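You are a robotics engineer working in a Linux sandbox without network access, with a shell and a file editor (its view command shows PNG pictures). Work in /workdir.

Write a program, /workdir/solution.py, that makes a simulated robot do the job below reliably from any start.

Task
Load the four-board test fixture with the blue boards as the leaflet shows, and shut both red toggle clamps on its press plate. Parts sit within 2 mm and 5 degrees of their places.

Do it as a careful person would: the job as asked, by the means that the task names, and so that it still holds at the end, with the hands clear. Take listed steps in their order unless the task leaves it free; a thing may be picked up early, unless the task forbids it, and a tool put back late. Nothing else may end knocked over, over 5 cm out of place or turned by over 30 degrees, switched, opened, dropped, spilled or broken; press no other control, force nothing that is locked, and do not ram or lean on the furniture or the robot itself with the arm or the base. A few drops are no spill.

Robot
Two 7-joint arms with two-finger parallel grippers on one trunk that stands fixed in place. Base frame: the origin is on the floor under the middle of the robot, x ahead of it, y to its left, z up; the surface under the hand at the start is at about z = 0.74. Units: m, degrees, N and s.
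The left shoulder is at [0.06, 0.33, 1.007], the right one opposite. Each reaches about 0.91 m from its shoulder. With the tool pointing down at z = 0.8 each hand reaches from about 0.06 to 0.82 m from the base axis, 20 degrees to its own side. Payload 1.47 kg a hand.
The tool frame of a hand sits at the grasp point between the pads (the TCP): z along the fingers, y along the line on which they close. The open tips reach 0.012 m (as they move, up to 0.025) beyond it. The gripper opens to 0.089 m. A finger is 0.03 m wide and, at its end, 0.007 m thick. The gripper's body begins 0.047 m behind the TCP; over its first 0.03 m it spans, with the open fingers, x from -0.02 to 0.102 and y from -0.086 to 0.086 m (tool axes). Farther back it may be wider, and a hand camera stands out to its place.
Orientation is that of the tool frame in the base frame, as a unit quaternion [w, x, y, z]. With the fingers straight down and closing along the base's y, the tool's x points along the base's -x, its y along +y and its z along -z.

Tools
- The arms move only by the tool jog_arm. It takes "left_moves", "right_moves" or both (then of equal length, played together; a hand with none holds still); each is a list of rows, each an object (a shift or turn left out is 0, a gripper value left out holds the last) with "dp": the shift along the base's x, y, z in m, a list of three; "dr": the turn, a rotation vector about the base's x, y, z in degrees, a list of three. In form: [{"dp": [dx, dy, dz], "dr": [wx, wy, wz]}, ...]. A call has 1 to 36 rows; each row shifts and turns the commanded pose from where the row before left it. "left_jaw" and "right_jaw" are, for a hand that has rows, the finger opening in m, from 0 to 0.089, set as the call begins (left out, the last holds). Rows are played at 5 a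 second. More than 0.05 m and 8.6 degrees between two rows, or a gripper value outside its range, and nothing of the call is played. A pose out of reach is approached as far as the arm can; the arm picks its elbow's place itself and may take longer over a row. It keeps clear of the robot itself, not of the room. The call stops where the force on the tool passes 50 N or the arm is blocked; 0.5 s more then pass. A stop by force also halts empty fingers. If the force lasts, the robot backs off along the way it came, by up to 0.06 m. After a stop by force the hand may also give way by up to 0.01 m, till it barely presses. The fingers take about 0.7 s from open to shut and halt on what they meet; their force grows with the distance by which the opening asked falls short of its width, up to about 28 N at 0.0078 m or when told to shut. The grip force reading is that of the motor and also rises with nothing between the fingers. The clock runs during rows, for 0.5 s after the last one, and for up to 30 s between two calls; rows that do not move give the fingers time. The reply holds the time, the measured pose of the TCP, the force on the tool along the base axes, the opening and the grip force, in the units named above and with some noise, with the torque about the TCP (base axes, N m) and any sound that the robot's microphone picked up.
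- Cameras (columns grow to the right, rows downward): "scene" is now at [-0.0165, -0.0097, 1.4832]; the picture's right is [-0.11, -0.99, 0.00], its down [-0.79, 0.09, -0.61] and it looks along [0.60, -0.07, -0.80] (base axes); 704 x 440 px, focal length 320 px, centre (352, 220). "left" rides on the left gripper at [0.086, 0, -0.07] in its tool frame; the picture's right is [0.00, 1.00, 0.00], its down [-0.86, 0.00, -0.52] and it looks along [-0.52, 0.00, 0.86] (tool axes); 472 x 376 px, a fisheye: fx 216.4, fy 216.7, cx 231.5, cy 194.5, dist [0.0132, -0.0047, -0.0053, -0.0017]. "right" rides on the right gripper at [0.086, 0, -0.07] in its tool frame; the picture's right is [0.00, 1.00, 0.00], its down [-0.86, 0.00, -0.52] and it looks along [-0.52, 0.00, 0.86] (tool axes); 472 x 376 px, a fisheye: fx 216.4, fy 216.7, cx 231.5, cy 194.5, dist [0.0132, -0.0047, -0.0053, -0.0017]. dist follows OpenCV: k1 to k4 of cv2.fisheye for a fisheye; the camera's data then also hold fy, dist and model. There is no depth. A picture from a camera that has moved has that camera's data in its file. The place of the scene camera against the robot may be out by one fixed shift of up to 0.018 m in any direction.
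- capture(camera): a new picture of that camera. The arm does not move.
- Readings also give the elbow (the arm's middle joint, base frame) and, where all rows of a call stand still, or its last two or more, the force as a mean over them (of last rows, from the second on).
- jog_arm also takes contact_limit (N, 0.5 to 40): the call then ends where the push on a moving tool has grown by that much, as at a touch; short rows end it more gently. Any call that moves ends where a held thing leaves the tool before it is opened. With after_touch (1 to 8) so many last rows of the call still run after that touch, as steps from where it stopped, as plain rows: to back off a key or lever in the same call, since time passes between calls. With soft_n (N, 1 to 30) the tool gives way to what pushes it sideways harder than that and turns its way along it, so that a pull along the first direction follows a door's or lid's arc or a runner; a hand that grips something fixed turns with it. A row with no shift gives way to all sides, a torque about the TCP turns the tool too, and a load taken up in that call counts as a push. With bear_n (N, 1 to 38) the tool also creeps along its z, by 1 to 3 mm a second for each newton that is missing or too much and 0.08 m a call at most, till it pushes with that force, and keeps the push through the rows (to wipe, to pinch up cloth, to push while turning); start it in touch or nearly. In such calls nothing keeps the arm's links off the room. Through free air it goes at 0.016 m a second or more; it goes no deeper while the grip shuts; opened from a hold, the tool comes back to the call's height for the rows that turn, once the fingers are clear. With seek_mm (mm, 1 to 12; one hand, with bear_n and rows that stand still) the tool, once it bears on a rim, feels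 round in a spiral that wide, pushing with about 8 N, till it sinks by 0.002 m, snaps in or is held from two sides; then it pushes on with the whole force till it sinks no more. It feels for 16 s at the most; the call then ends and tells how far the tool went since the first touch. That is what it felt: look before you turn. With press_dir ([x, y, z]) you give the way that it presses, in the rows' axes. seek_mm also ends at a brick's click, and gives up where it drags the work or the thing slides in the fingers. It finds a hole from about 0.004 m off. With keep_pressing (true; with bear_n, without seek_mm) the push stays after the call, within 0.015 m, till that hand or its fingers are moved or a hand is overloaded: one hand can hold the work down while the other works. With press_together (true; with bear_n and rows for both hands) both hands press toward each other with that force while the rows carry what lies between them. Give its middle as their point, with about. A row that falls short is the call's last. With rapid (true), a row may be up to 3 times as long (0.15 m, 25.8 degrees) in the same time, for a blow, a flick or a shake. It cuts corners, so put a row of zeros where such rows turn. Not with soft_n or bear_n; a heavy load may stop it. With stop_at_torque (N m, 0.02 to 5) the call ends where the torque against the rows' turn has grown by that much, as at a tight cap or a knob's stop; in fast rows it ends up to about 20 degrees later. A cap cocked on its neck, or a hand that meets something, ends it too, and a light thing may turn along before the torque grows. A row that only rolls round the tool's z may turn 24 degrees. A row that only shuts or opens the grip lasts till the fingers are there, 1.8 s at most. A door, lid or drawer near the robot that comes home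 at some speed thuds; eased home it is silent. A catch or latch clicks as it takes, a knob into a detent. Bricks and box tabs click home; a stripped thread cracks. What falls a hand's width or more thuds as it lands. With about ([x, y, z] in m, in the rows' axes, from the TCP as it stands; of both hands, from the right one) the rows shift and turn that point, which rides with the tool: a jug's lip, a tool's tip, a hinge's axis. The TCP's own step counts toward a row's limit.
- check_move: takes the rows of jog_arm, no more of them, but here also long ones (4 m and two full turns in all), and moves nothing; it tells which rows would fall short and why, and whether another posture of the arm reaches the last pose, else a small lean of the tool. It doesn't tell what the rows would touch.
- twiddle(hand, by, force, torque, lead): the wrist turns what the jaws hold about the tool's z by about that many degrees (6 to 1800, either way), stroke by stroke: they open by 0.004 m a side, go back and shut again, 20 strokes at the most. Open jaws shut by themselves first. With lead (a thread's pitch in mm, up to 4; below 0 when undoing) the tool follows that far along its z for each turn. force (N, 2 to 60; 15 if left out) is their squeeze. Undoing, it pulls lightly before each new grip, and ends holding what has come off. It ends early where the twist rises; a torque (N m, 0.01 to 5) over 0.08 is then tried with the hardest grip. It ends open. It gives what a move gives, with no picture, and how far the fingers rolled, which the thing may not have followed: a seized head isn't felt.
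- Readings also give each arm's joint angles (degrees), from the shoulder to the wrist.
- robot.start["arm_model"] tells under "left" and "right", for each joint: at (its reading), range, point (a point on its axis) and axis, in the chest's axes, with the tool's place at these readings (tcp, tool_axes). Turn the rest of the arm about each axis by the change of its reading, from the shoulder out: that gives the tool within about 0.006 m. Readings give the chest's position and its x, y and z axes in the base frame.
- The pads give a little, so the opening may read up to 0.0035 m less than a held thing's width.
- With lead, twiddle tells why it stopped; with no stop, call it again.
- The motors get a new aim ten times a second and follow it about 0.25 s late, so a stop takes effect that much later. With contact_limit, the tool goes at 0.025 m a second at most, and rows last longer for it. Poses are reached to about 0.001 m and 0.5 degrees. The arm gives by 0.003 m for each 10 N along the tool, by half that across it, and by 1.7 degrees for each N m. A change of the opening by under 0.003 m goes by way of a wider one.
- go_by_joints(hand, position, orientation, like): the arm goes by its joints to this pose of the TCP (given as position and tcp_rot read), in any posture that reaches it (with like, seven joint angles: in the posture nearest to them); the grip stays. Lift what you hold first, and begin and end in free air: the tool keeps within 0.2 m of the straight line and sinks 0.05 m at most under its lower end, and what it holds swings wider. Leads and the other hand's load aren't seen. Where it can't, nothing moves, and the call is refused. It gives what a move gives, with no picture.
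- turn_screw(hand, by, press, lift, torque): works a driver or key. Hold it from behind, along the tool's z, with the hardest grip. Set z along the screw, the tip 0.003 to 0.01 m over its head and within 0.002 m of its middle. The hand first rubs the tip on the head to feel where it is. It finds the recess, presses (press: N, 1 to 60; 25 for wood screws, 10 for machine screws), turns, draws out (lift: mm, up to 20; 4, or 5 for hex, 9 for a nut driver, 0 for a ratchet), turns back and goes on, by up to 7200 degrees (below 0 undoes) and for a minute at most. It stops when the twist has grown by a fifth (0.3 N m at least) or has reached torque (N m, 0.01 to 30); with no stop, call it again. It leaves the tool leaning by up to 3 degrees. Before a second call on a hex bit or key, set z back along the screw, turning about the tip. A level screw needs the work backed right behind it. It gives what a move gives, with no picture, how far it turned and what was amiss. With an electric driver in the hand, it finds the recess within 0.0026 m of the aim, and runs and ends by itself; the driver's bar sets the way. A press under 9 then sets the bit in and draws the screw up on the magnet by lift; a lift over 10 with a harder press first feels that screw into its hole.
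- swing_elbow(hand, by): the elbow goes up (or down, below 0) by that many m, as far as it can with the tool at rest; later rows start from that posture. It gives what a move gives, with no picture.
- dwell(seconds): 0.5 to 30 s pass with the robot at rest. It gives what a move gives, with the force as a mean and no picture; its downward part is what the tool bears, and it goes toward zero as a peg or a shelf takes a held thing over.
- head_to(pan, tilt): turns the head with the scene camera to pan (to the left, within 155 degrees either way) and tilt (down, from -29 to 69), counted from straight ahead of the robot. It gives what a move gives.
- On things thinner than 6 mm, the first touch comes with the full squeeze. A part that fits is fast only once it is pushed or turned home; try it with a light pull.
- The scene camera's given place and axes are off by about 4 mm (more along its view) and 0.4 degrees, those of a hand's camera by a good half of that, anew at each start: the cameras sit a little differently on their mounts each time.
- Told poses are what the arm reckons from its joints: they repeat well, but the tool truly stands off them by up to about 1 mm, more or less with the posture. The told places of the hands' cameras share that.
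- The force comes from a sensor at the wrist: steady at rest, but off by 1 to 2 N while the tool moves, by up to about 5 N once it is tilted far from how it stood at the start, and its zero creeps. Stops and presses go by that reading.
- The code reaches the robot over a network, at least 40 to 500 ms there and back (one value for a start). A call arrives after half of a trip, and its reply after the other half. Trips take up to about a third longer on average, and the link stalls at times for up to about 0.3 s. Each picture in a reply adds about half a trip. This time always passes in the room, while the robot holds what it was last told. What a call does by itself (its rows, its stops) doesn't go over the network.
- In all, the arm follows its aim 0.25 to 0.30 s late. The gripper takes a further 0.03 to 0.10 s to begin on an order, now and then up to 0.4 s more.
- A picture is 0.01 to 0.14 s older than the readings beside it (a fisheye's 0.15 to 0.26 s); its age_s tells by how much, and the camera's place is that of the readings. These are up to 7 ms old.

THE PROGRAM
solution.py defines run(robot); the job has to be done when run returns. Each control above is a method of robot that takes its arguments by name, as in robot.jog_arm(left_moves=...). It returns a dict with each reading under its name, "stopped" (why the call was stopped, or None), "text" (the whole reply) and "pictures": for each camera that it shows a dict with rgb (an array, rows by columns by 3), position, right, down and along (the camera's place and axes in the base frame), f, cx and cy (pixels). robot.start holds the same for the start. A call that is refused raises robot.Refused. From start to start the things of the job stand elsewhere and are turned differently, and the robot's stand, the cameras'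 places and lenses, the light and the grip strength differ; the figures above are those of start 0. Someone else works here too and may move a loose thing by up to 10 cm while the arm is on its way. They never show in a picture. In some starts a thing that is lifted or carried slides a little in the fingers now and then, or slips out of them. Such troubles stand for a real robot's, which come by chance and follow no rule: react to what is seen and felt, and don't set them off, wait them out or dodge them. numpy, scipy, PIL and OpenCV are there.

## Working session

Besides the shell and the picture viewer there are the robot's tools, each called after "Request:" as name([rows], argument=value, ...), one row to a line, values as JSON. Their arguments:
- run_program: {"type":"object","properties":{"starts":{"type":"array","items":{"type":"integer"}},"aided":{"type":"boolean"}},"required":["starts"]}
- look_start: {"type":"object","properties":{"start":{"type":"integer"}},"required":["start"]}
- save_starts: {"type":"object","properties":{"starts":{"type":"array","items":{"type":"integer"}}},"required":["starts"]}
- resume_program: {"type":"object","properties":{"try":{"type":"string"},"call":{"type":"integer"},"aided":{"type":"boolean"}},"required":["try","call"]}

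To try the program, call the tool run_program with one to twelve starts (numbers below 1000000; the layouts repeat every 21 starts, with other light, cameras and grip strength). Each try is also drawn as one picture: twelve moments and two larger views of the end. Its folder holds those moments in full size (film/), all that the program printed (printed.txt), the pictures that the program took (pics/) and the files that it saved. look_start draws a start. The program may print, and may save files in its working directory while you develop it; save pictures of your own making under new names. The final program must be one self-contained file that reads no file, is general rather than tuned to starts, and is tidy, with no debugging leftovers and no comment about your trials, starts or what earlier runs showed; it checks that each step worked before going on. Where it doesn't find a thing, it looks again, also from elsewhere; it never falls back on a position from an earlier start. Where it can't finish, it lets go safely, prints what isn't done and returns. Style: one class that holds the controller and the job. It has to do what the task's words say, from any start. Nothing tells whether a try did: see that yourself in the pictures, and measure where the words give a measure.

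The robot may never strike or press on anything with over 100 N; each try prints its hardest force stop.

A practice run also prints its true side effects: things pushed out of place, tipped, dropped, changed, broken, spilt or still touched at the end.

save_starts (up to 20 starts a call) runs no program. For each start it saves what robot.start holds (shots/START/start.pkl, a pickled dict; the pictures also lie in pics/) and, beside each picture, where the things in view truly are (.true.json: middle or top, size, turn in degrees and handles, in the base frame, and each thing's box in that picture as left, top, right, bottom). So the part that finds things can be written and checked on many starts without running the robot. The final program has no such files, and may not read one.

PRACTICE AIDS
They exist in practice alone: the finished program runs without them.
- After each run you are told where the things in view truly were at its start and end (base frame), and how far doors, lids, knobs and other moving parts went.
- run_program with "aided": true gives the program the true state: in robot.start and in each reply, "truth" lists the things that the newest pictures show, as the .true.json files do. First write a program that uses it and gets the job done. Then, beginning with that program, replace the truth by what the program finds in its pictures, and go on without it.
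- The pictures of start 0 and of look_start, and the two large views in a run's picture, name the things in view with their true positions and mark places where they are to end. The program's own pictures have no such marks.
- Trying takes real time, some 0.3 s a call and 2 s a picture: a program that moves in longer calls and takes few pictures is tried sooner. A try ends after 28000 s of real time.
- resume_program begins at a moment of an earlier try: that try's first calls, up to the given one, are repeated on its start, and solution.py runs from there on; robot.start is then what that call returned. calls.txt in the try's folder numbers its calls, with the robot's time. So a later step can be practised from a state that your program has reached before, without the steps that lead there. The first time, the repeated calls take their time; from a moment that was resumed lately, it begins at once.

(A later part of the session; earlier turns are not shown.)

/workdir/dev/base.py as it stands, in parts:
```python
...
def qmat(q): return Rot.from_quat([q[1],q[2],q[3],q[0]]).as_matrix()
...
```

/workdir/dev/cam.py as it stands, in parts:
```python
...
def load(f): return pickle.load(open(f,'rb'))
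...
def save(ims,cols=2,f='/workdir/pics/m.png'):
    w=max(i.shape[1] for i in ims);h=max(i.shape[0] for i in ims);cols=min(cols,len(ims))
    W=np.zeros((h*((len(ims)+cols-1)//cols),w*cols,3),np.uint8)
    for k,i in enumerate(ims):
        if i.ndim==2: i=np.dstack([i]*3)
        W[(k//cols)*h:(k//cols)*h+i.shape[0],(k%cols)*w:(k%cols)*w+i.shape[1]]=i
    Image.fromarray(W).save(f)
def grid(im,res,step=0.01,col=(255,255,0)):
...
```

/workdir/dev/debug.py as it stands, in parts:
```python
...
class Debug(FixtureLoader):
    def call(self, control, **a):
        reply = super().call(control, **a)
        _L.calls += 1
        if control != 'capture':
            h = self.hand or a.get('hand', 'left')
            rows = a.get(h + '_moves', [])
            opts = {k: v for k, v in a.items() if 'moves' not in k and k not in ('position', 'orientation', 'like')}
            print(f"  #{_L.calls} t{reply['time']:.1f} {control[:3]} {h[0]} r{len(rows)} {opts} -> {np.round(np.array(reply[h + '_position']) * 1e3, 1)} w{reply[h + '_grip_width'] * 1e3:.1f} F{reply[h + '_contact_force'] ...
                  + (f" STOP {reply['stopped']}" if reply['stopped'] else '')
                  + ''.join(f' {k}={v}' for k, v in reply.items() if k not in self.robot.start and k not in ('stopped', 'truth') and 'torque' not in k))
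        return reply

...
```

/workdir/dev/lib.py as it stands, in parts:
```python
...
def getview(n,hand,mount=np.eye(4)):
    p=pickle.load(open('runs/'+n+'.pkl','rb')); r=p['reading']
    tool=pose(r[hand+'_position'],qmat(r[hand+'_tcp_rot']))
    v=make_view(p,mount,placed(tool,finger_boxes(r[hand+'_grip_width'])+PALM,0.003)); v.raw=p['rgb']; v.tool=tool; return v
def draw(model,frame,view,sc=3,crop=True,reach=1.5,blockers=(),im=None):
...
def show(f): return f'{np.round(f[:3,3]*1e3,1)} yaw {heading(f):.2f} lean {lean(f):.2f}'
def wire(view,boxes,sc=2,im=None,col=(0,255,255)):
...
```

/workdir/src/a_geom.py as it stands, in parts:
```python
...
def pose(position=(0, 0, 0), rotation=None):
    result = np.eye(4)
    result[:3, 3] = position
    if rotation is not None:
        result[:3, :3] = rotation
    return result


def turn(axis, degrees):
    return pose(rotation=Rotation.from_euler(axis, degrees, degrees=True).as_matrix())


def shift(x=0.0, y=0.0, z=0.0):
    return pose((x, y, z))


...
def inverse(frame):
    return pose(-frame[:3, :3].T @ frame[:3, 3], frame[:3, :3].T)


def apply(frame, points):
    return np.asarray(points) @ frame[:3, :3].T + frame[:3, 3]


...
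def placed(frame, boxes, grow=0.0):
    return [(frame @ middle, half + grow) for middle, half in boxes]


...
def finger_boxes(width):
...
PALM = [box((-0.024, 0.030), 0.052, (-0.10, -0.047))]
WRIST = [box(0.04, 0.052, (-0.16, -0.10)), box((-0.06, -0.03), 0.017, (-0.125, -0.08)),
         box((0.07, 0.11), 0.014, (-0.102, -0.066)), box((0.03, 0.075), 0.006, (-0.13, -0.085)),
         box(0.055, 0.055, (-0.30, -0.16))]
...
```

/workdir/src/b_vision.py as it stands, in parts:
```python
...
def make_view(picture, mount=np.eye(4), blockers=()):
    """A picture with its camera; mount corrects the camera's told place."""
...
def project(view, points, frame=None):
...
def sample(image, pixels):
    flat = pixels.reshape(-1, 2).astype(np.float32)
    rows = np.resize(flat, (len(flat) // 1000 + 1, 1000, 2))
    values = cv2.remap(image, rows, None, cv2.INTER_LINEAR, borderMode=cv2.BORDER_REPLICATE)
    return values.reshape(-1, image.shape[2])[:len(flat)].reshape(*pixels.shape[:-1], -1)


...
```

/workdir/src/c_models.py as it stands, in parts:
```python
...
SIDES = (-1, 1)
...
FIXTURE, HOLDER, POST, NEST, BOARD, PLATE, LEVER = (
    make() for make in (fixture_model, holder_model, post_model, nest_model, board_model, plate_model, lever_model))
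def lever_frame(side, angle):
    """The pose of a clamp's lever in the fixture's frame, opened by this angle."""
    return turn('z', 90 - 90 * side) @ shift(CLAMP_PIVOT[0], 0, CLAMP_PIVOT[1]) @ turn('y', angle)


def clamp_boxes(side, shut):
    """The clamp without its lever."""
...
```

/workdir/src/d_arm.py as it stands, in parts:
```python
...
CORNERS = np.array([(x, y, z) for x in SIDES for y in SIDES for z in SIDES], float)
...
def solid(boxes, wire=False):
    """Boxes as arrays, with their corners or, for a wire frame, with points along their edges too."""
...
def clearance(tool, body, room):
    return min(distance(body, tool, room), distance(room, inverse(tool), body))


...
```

View /workdir/runs/007_start0/film.png

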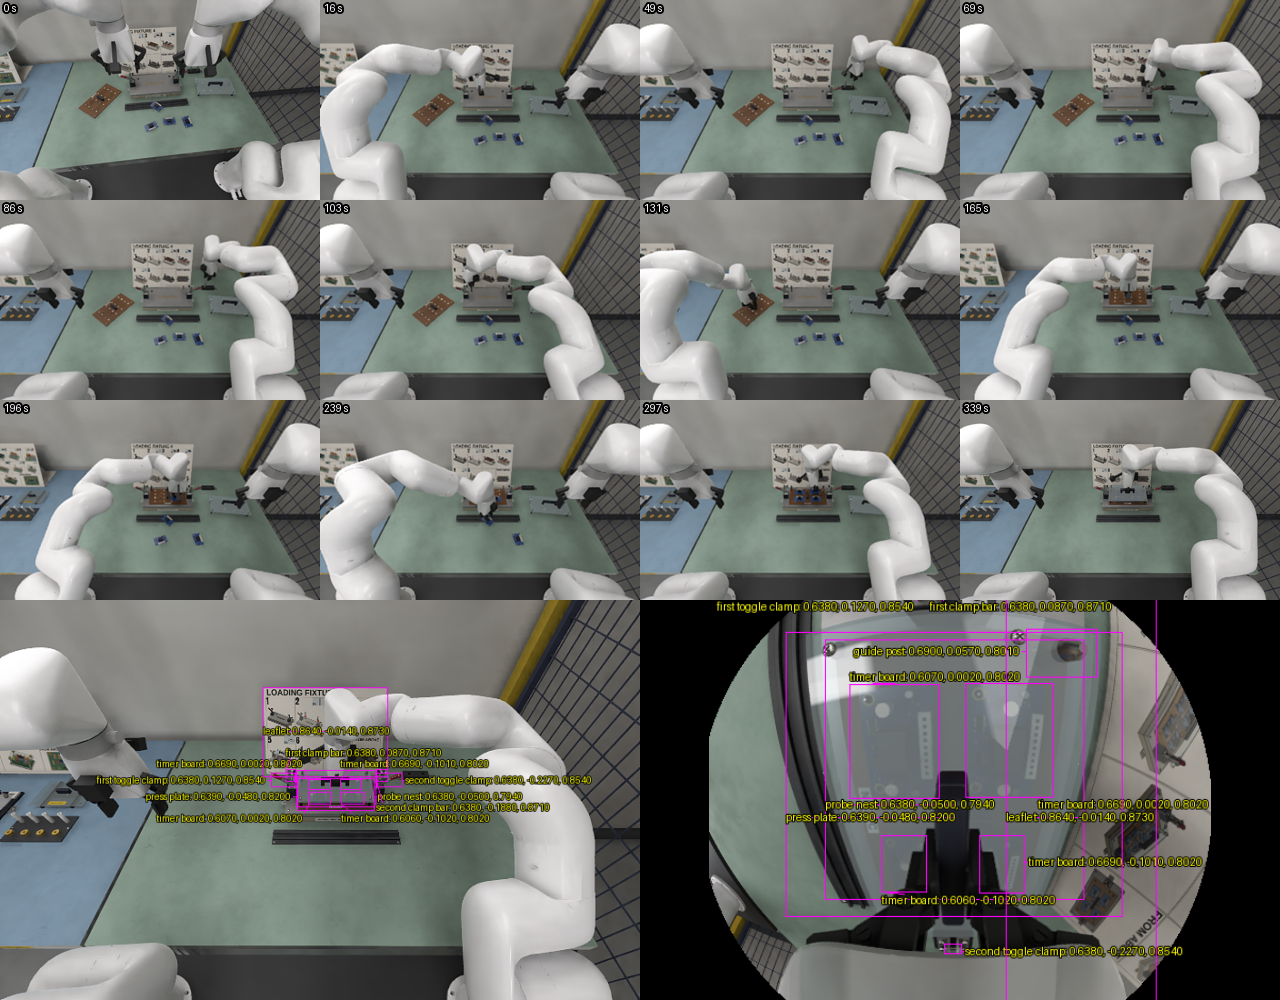

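```bash
cd /workdir && sed -i "s/if k not in self.robot.start and k not in ('stopped', 'truth') and 'torque' not in k/if k not in self.robot.start and k not in ('stopped', 'truth') and not any(w in k for w in ('torque', 'mean force', 'allow'))/" dev/debug.py
cat > dev/log.sh <<'EOF'
#!/bin/bash
sed 's/ \(left\|right\) joints allow.*//; s/ left_mean force.*//' /workdir/runs/$1*/printed.txt | cut -c1-200
EOF
chmod +x dev/log.sh; dev/log.sh 007 | tail -n +231 | grep -v "plan board" | grep -v "r2 {'contact" | head -110; ls -la --time-style=full-iso runs/007_start0 | head -8
cat >> dev/lib.py <<'EOF'
MODELS={m.name:m for m in (FIXTURE,HOLDER,POST,NEST,BOARD,PLATE,LEVER)}
def rv(run,n):
    d=pickle.load(open(glob.glob(f'/workdir/runs/{run}*/v{n:03d}.pkl')[0],'rb'))
    v=make_view(d['picture'],d['mount'],d['blockers']); v.raw=d['picture']['rgb']; v.d=d; v.tool=d['tool']; return v
def rfits(run): return pickle.load(open(glob.glob(f'/workdir/runs/{run}*/fits.pkl')[0],'rb'))
def overlay(run,n,sc=2):
    v=rv(run,n); im=cv2.resize((255*np.clip(v.rgb*0.5,0,1)**0.8).astype(np.uint8),None,fx=sc,fy=sc,interpolation=cv2.INTER_CUBIC)
    for name,ns,fr,q,bl in rfits(run):
        if ns==[n]: im=draw(MODELS[name],fr,v,sc,False,blockers=bl,im=im)
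    cv2.putText(im,str(n),(5,25),0,.8,(255,255,0),2)
    return im
EOF
cat > dev/ov.py <<'EOF'
exec(open('/workdir/dev/lib.py').read())
a=sys.argv[1:]; run,sc,cols=a[0],float(a[1]),int(a[2])
save([overlay(run,int(n),sc)[:int(330*sc)] for n in a[3:]],cols)
EOF
python dev/ov.py 007 1.5 3 10 12 13 17 18 20 55 56 57
```

```text
      fit probe nest v[35] q0.94 n244 [638.  -50.9 782.8] yaw -89.76 lean 0.16 moved [ 0.8 -0.2  0.1] [-0.  -0.1 -0.1]
  #145 picture v36 left
      fit board v[36] q0.72 n54 [606.7   1.5 817.1] yaw -90.60 lean 0.68 moved [-0.2 -0.2 -0.4] [ 0.   0.7 -0.7]
      fit probe nest v[36] q0.94 n247 [638.  -50.8 782.5] yaw -89.77 lean 0.12 moved [ 0.7 -0.2 -0.1] [-0.  -0.  -0.1]
  #146 t228.9 jog l r3 {'contact_limit': 8} -> [607.1   0.7 837.9] w24.0 F[0.1, 0.2, -0.7] j[ 21  41  14  82 -11  58  37]
  #148 t231.4 jog l r5 {'contact_limit': 8} -> [607.8   2.  827.3] w24.0 F[1.5, 0.6, 2.3] j[ 21  42  14  81 -11  58  38]
  #149 picture v37 left
      fit board v[37] q0.78 n56 [607.3   1.7 793.9] yaw -88.90 lean 2.28 moved [-0.2 -0.1  0.1] [ 2.3 -0.8  0.6]
== release (call 149)
  #150 t233.2 jog l r3 {'left_jaw': 0.036} -> [607.6   2.  825.9] w36.0 F[0.3, -0.2, -0.2] j[ 21  42  14  81 -11  58  38]
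  #151 t234.8 jog l r5 {} -> [606.7   1.4 870.8] w36.0 F[0.0, 0.1, -0.3] j[ 21  39  14  79 -10  64  37]
  #152 picture v38 left
      fit board v[38] q0.87 n139 [606.3   0.5 794.3] yaw -89.99 lean 0.13 moved [ 1.2 -0.9  0.4] [-2.1  1.  -1.1]
      fit probe nest v[38] q0.95 n233 [637.6 -50.9 783. ] yaw -89.68 lean 0.10 moved [ 0.9 -0.6  0.3] [-0. -0. -0.]
== install board (call 152)
== search board (call 152)
== pick board (call 152)
  #153 t238.8 jog l r11 {'left_jaw': 0.028} -> [467.1 -47.2 822.6] w28.0 F[0.2, -0.1, -0.2] j[ 32  24  10 113  -1  39  91]
  #154 picture v39 left
      fit board v[39] q0.82 n147 [475.5 -48.8 748.2] yaw -132.32 lean 11.23 moved [-4.6  4.4  5.9] [3.  4.3 1.6]
== pick board (call 154)
  #155 t240.8 jog l r4 {'left_jaw': 0.028} -> [468.7 -49.3 826.8] w28.0 F[0.2, 0.1, -0.3] j[ 41  22   4 115 -16  36 104]
  #156 picture v40 left
      fit board v[40] q0.90 n141 [475.9 -48.5 748.1] yaw -132.03 lean 11.40 moved [-0.4  0.1 -0.2] [0.1 0.1 0.3]
  #157 t241.9 jog l r2 {} -> [469.6 -48.1 807.9] w28.0 F[0.2, 0.3, -0.1] j[ 42  24   3 115 -17  34 105]
  #158 t243.9 jog l r7 {'contact_limit': 6} -> [468.6 -49.4 781.4] w28.0 F[0.2, 0.2, -0.3] j[ 43  28   2 115 -18  30 107]
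  #162 t248.3 jog l r3 {'left_jaw': 0} -> [469.4 -48.3 781.5] w16.0 F[0.1, 0.0, 0.1] j[ 42  28   2 116 -18  30 107]
  #163 t250.1 jog l r6 {} -> [469.2 -49.1 827.1] w16.0 F[0.2, 0.0, -0.5] j[ 42  22   4 114 -16  37 104]
  #164 picture v41 left
      fit board v[41] q0.80 n60 [475.6 -49.7 794. ] yaw -132.19 lean 9.84 moved [0.3 0.5 0.3] [-1.6 -0.1  0.5]
== place board (call 164)
  #165 t253.7 jog l r14 {} -> [665.6   3.1 849. ] w16.0 F[0.3, 0.2, -0.4] j[ 30  50  -3  63   2  65 118]
  #166 picture v42 left
      fit board v[42] q0.86 n68 [667.4   2.8 815.6] yaw -89.34 lean 0.37 moved [-0.3  0.1  0.2] [-0.7 -0.2  0.3]
      fit probe nest v[42] q0.96 n90 [638.1 -50.6 782.9] yaw -89.71 lean 0.11 moved [ 0.5 -0.1  0.2] [-0.  -0.  -0.1]
  #171 picture v43 left
      fit board v[43] q0.84 n64 [668.8   1.8 818.1] yaw -89.74 lean 0.63 moved [-0.1  0.1  0.6] [-0.6  0.1 -0.2]
      fit probe nest v[43] q0.94 n90 [637.9 -50.3 782.9] yaw -89.64 lean 0.11 moved [ 0.3 -0.3  0.2] [-0. -0.  0.]
  #172 t259.4 jog l r3 {'contact_limit': 8} -> [666.5   2.1 838.1] w16.0 F[0.3, 0.1, -0.3] j[ 31  50  -3  64   1  63 118]
  #176 t264.1 jog l r6 {'contact_limit': 8} -> [667.4   1.8 828. ] w16.0 F[-0.9, 0.7, 3.2] j[ 31  51  -3  65   1  62 118]
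  #177 picture v44 left
      fit board v[44] q0.89 n66 [669.6   1.6 794.7] yaw -89.95 lean 0.07 moved [ 0.1 -0.2 -0.4] [ 0.  -0.  -0.2]
== release (call 177)
  #178 t265.7 jog l r3 {'left_jaw': 0.028} -> [667.    1.7 825.2] w28.0 F[0.1, 0.2, 0.0] j[ 31  51  -4  65   2  61 119]
  #179 t267.3 jog l r5 {} -> [666.6   1.6 870.5] w28.0 F[0.2, 0.2, 0.0] j[ 31  49  -4  62   2  67 118]
  #180 picture v45 left
      fit board v[45] q0.96 n153 [669.2   0.8 793.7] yaw -89.78 lean 0.10 moved [ 0.8 -0.4 -1.1] [ 0.  -0.   0.2]
      fit probe nest v[45] q0.91 n115 [638.  -51.1 782.9] yaw -89.77 lean 0.10 moved [ 1.1 -0.2  0.3] [-0.  -0.  -0.1]
== install board (call 180)
== search board (call 180)
== pick board (call 180)
  #181 t272.3 jog l r20 {'left_jaw': 0.089} -> [ 339.8  350.1 1059.6] w88.8 F[0.6, 0.3, -0.5] j[ 25 -42 -20 135 -13  86  10]
  #182 t273.7 go_ l r0 {'hand': 'left'} -> [ 340.1  349.9 1059.9] w88.8 F[0.2, 0.2, -0.4] j[ -4 -39   0 136   0  84  -4]
  #183 t276.7 jog r r12 {'right_jaw': 0.028} -> [ 359.4 -205.7  822.7] w27.6 F[0.3, -0.6, -0.6] j[ -3  -2  26 144   0  54  14]
  #184 picture v46 right
      fit board v[46] q0.85 n165 [ 353.3 -209.5  738.1] yaw -169.82 lean 0.40 moved [ 4.5 -1.3 -2.4] [-5.1  0.7 -0.4]
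== pick board (call 184)
  #185 t278.3 jog r r3 {'right_jaw': 0.028} -> [ 355.3 -210.1  819.5] w27.6 F[0.1, -0.5, -0.4] j[ -4  -4  24 147   6  51   6]
  #186 picture v47 right
      fit board v[47] q0.85 n164 [ 353.4 -209.3  737.5] yaw -169.84 lean 0.91 moved [-0.1 -0.2 -0.6] [-0.5  0.1 -0. ]
  #187 t279.5 jog r r2 {} -> [ 355.1 -209.4  801.1] w27.6 F[0.0, -0.3, 0.1] j[ -4  -1  24 147   5  48   6]
  #188 t281.5 jog r r7 {'contact_limit': 6} -> [ 355.4 -209.3  775.6] w27.6 F[-0.5, -0.6, 3.5] j[ -4   4  24 148   3  42   8]
  #192 t285.9 jog r r3 {'right_jaw': 0} -> [ 357.4 -208.4  775.8] w16.0 F[0.0, 0.0, 12.1] j[ -4   4  24 148   2  42   8]
  #193 t287.7 jog r r6 {} -> [ 352.1 -211.   814.4] w16.0 F[0.7, -0.5, -1.3] j[ -4  -3  24 147   6  50   5]
  #194 picture v48 right
      fit board v[48] q0.70 n57 [ 350.1 -211.4  777.4] yaw -169.24 lean 3.48 moved [-2.7  0.7  1.2] [-1.8 -1.2  0.6]
== place board (call 194)
  #195 t293.5 jog r r25 {} -> [ 665.7 -100.4  853.1] w16.0 F[0.0, -0.2, -0.3] j[ 10  47  24  70 -31  73 -51]
  #196 picture v49 right
      fit board v[49] q0.76 n68 [ 666.4 -100.7  816.1] yaw -90.00 lean 1.24 moved [-0.6 -1.1 -0. ] [ 1.3  0.1 -0.1]
      fit probe nest v[49] q0.84 n119 [636.7 -50.5 781.2] yaw -89.38 lean 0.05 moved [ 0.4 -1.5 -1.5] [0.  0.  0.3]
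  #198 picture v50 right
      fit board v[50] q0.79 n71 [ 668.3 -102.   816.3] yaw -89.32 lean 0.32 moved [ 0.  -0.   0.2] [ 0.2  0.1 -0.2]
      fit probe nest v[50] q0.83 n117 [636.6 -50.7 781.2] yaw -89.44 lean 0.04 moved [ 0.7 -1.6 -1.5] [0.  0.1 0.2]
  #199 t296.2 jog r r3 {'contact_limit': 8} -> [ 669.1 -102.5  839.5] w16.0 F[0.3, 0.2, -0.5] j[ 10  50  24  68 -31  73 -52]
  #203 t301.0 jog r r6 {'contact_limit': 8} -> [ 668.3 -102.2  829.4] w16.0 F[-0.5, -0.6, 2.7] j[ 11  51  23  67 -31  73 -52]
  #204 picture v51 right
      fit board v[51] q0.77 n71 [ 668.4 -102.5  793. ] yaw -89.01 lean 1.60 moved [-0.3  0.3  0.4] [-0.7 -1.1  0.4]
== release (call 204)
  #205 t302.6 jog r r3 {'right_jaw': 0.028} -> [ 668.2 -102.1  828.2] w28.0 F[0.1, -0.2, -0.3] j[ 11  51  23  68 -31  73 -52]
  #206 t304.1 jog r r5 {} -> [ 667.5 -101.9  873.3] w28.0 F[0.0, 0.1, -0.4] j[ 11  48  24  65 -30  78 -54]
  #207 picture v52 right
      fit board v[52] q0.81 n158 [ 668.5 -102.   792.3] yaw -89.50 lean 0.15 moved [-0.5  0.1 -0.7] [ 0.5  1.5 -0.5]
      fit probe nest v[52] q0.93 n115 [636.7 -51.1 781.5] yaw -89.55 lean 0.05 moved [ 1.1 -1.5 -1.2] [0.  0.  0.1]
== install press plate (call 207)
== search press plate (call 207)
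    plan press plate at [ 579.6 -442.4  740.6] yaw -95.66 lean 0.07: right cost 0.05 tilt 0 w 0.0134 goal 0 0.3s
== pick press plate (call 207)
  #208 t309.8 jog r r23 {'right_jaw': 0.034} -> [ 579.8 -443.6  850.4] w34.0 F[0.4, -0.6, -0.8] j[-26  20  15 112  -6  49 -92]
  #209 picture v53 right
      fit press plate v[53] q0.90 n125 [ 578.6 -439.9  739.1] yaw -95.72 lean 0.07 moved [-2.4 -1.3 -1.5] [ 0.1  0.1 -0.1]
  #210 t311.0 jog r r2 {} -> [ 578.7 -439.1  832.5] w34.0 F[0.3, -0.5, -0.6] j[-25  22  14 113  -7  46 -91]
  #211 t313.0 jog r r7 {'contact_limit': 6} -> [ 579.3 -440.3  805.5] w34.0 F[0.0, -0.1, -0.1] j[-25  25  14 114  -8  43 -91]
  #215 t317.8 jog r r3 {'right_jaw': 0} -> [ 579.  -439.3  804.8] w14.0 F[-0.4, -0.3, -0.4] j[-25  25  14 114  -8  42 -91]
  #216 t319.6 jog r r6 {} -> [ 578.5 -440.3  850.2] w13.6 F[0.3, -0.5, -4.5] j[-26  20  15 112  -6  49 -92]
  #217 picture v54 right
      fit press plate v[54] q0.83 n78 [ 578.  -440.9  783.9] yaw -95.46 lean 0.19 moved [-0.1 -0.5 -0.6] [-0.1  0.1  0.3]
== place press plate (call 217)
  #218 t324.5 jog r r21 {} -> [526.4 -49.6 882.2] w13.6 F[-0.1, -0.7, -3.8] j[  1  22  34 107 -16  56 -48]
  #219 picture v55 right
      fit press plate v[55] q0.70 n66 [526.2 -50.9 816.2] yaw -89.91 lean 0.49 moved [ 0.1 -0.1  0.3] [ 0.  -0.1 -0. ]
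      fit probe nest v[55] q0.35 n56 [636.6 -50.1 782.2] yaw -89.73 lean 0.09 moved [ 0.  -1.6 -0.5] [-0.  -0.  -0.1]
  #223 picture v56 right
      fit press plate v[56] q0.69 n64 [528.7 -49.8 817.8] yaw -89.85 lean 0.28 moved [-0.4  0.4  0.1] [-0.   0.2 -0. ]
      fit probe nest v[56] q0.33 n53 [636.7 -50.3 782.4] yaw -89.67 lean 0.09 moved [ 0.3 -1.5 -0.3] [-0. -0. -0.]
  #224 t333.0 jog r r12 {'contact_limit': 8} -> [638.2 -49.9 882.9] w13.6 F[0.0, -0.2, -4.3] j[  7  42  29  76 -20  68 -54]
  #228 t339.0 jog r r12 {'contact_limit': 8} -> [638.8 -48.5 852.2] w13.6 F[-0.1, -0.1, -2.9] j[  7  44  28  78 -21  64 -53]
  #229 picture v57 right
      fit press plate v[57] q0.49 n46 [638.3 -49.  786.2] yaw -89.67 lean 0.13 moved [-0.  -0.3 -0.1] [-0.1 -0.1  0.2]
Traceback (most recent call last):
total 32544
drwxr-xr-x 4 agent agent    4096 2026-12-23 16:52:08.037094042 +0000 .
drwxr-xr-x 7 agent agent    4096 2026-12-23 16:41:30.757070750 +0000 ..
-rw-r--r-- 1 agent agent    4432 1970-01-01 00:00:00.000000000 +0000 calls.txt
drwxr-xr-x 2 agent agent    4096 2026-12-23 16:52:08.013094041 +0000 film
-rw-r--r-- 1 agent agent 1487646 1970-01-01 00:00:00.000000000 +0000 film.png
-rw-r--r-- 1 agent agent  467183 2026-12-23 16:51:22.413092374 +0000 fits.pkl
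drwxr-xr-x 2 agent agent    4096 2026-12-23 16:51:22.324355321 +0000 pics
```

View /workdir/pics/m.png

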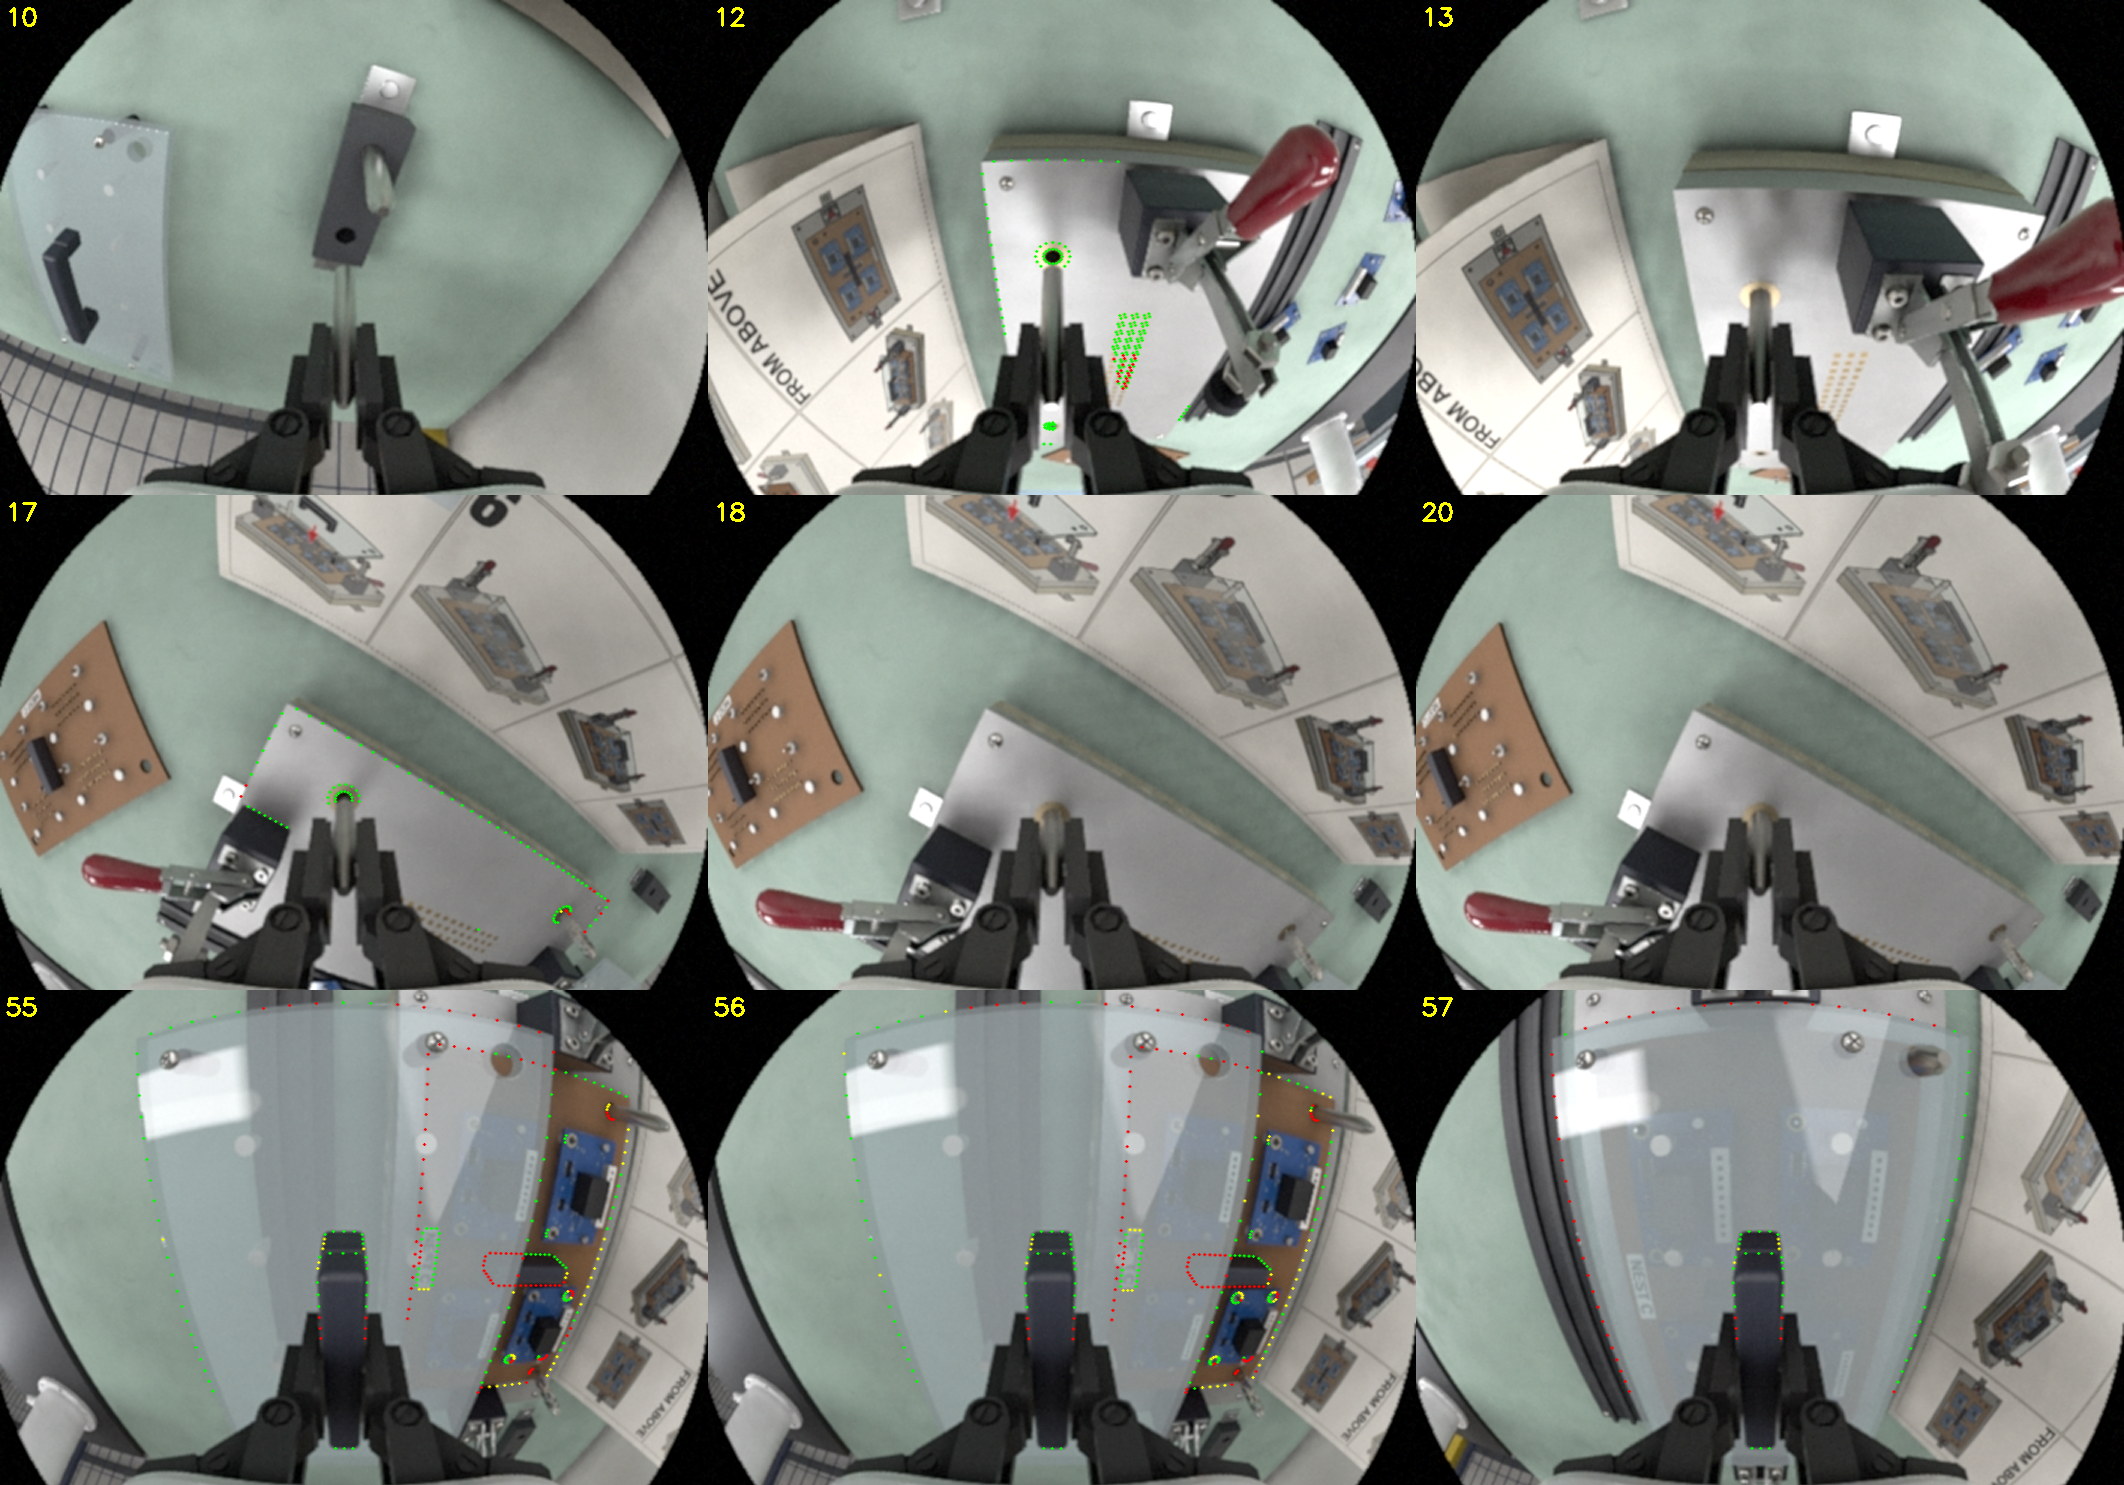

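```bash
cd /workdir && head -c 600 runs/007_start0/calls.txt; cat > /tmp/t.py <<'EOF'
exec(open('dev/lib.py').read())
F=shift(.638,-.05,.782)@turn('z',-90)
for n in (13,18,20):
    v=rv('007',n); T=v.tool; print(n,show(T))
    for s in SIDES:
        for k,b in enumerate(placed(F,clamp_boxes(s,False)+placed(lever_frame(s,58),LEVER.bulk))):
            c=[clearance(T,solid([g],True),solid([b])) for g in finger_boxes(.010)+PALM+WRIST]
            if min(c)<.03: print(s,k,np.argmin(c),round(min(c)*1e3,1), (apply(inverse(T)@b[0],CORNERS*b[1])*1e3).round(0)[[0,1,2,3,4,5,6,7]].tolist() if k>=2 else '')
ims=[]
for n,f in ((53,None),(54,None)):
    v=rv('007',n); fr=[x for x in rfits('007') if x[1]==[n]][0][2]
    res=.0003; a=(np.arange(900)-449.5)*res; b=-(np.arange(540)-269.5)*res
    X=apply(fr,np.stack(np.meshgrid(a,b,[.035]),-1)[:,:,0]); ims.append(grid((255*np.clip(sample(v.rgb,project(v,X))*.5,0,1)**.8).astype(np.uint8),res))
v=getview('006_start1/gC45','right'); v=make_view(pickle.load(open('runs/006_start1/gC12.pkl','rb')))
for nm in ('gC12','gC24','gB12'):
    p=pickle.load(open(f'runs/006_start1/{nm}.pkl','rb')); v=make_view(p); r=p['reading']; T=pose(r['right_position'],qmat(r['right_tcp_rot']))
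    ims.append(wire(v,placed(T,finger_boxes(r['right_grip_width'])+PALM+WRIST),6)[1000:1750,1950:2700])
save(ims,3)
EOF
python /tmp/t.py
```

```text
1 3.5 s go_by_joints
2 6.9 s go_by_joints
3 8.0 s head_to
4 8.1 s capture
5 12.4 s jog_arm
6 12.4 s capture
7 16.2 s jog_arm
8 16.2 s capture
9 19.7 s jog_arm
10 19.8 s capture
11 29.3 s jog_arm
12 31.1 s go_by_joints
13 34.5 s jog_arm
14 34.5 s capture
15 38.3 s jog_arm
16 38.3 s capture
17 42.2 s jog_arm
18 42.3 s capture
19 48.8 s jog_arm
20 48.9 s capture
21 51.2 s jog_arm
22 51.3 s capture
23 52.4 s jog_arm
24 54.4 s jog_arm
25 55.3 s jog_arm
26 56.3 s jog_arm
27 57.3 s jog_arm
28 58.7 s jog_arm
29 60.5 s jog_arm
30 60.8 s capture
31 68.7 s jog_arm
32 68.7 s capture
33 69.8 s jog_arm
34 713 [ 689.6 -157.4  834.9] yaw -89.51 lean 168.64
1 0 5 13.5 
1 1 6 11.7 
1 2 8 -6.2 [[31.0, 58.0, -3.0], [20.0, 58.0, -59.0], [31.0, 46.0, -3.0], [20.0, 46.0, -59.0], [43.0, 58.0, -6.0], [32.0, 58.0, -62.0], [43.0, 46.0, -6.0], [32.0, 46.0, -62.0]]
1 3 8 -7.5 [[7.0, 60.0, -36.0], [4.0, 60.0, -52.0], [7.0, 44.0, -36.0], [4.0, 44.0, -52.0], [52.0, 60.0, -45.0], [49.0, 60.0, -61.0], [52.0, 44.0, -45.0], [49.0, 44.0, -61.0]]
1 4 6 13.8 [[23.0, 59.0, -3.0], [82.0, 59.0, -58.0], [23.0, 45.0, -3.0], [82.0, 45.0, -58.0], [33.0, 59.0, 7.0], [92.0, 59.0, -48.0], [33.0, 45.0, 7.0], [92.0, 45.0, -48.0]]
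18 [688.   55.1 838.4] yaw 29.84 lean 168.14
-1 0 1 12.6 
-1 1 2 9.2 
-1 2 3 -1.0 [[-22.0, -51.0, 2.0], [-10.0, -51.0, -54.0], [-32.0, -57.0, -0.0], [-21.0, -57.0, -56.0], [-16.0, -62.0, 3.0], [-5.0, -62.0, -53.0], [-27.0, -68.0, 1.0], [-15.0, -68.0, -55.0]]
-1 3 8 -5.3 [[-21.0, -36.0, -36.0], [-18.0, -35.0, -51.0], [-35.0, -43.0, -39.0], [-31.0, -43.0, -54.0], [1.0, -75.0, -31.0], [5.0, -75.0, -47.0], [-12.0, -83.0, -34.0], [-9.0, -83.0, -50.0]]
-1 4 3 14.9 [[-25.0, -44.0, 0.0], [17.0, -104.0, -35.0], [-37.0, -51.0, -2.0], [6.0, -111.0, -37.0], [-24.0, -51.0, 13.0], [19.0, -110.0, -22.0], [-36.0, -58.0, 10.0], [7.0, -117.0, -25.0]]
20 [687.8  55.2 837.8] yaw 29.11 lean 167.71
-1 0 1 12.2 
-1 1 2 8.8 
-1 2 8 -0.9 [[-23.0, -51.0, 1.0], [-10.0, -51.0, -54.0], [-33.0, -57.0, -1.0], [-21.0, -57.0, -57.0], [-17.0, -61.0, 3.0], [-5.0, -62.0, -53.0], [-27.0, -67.0, 0.0], [-15.0, -67.0, -55.0]]
-1 3 8 -5.7 [[-21.0, -35.0, -36.0], [-18.0, -35.0, -52.0], [-35.0, -43.0, -39.0], [-31.0, -43.0, -55.0], [1.0, -75.0, -31.0], [4.0, -75.0, -47.0], [-13.0, -83.0, -34.0], [-9.0, -83.0, -50.0]]
-1 4 2 14.5 [[-25.0, -44.0, -0.0], [17.0, -104.0, -35.0], [-37.0, -50.0, -3.0], [5.0, -111.0, -37.0], [-24.0, -50.0, 12.0], [18.0, -110.0, -22.0], [-36.0, -57.0, 10.0], [6.0, -117.0, -25.0]]
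```

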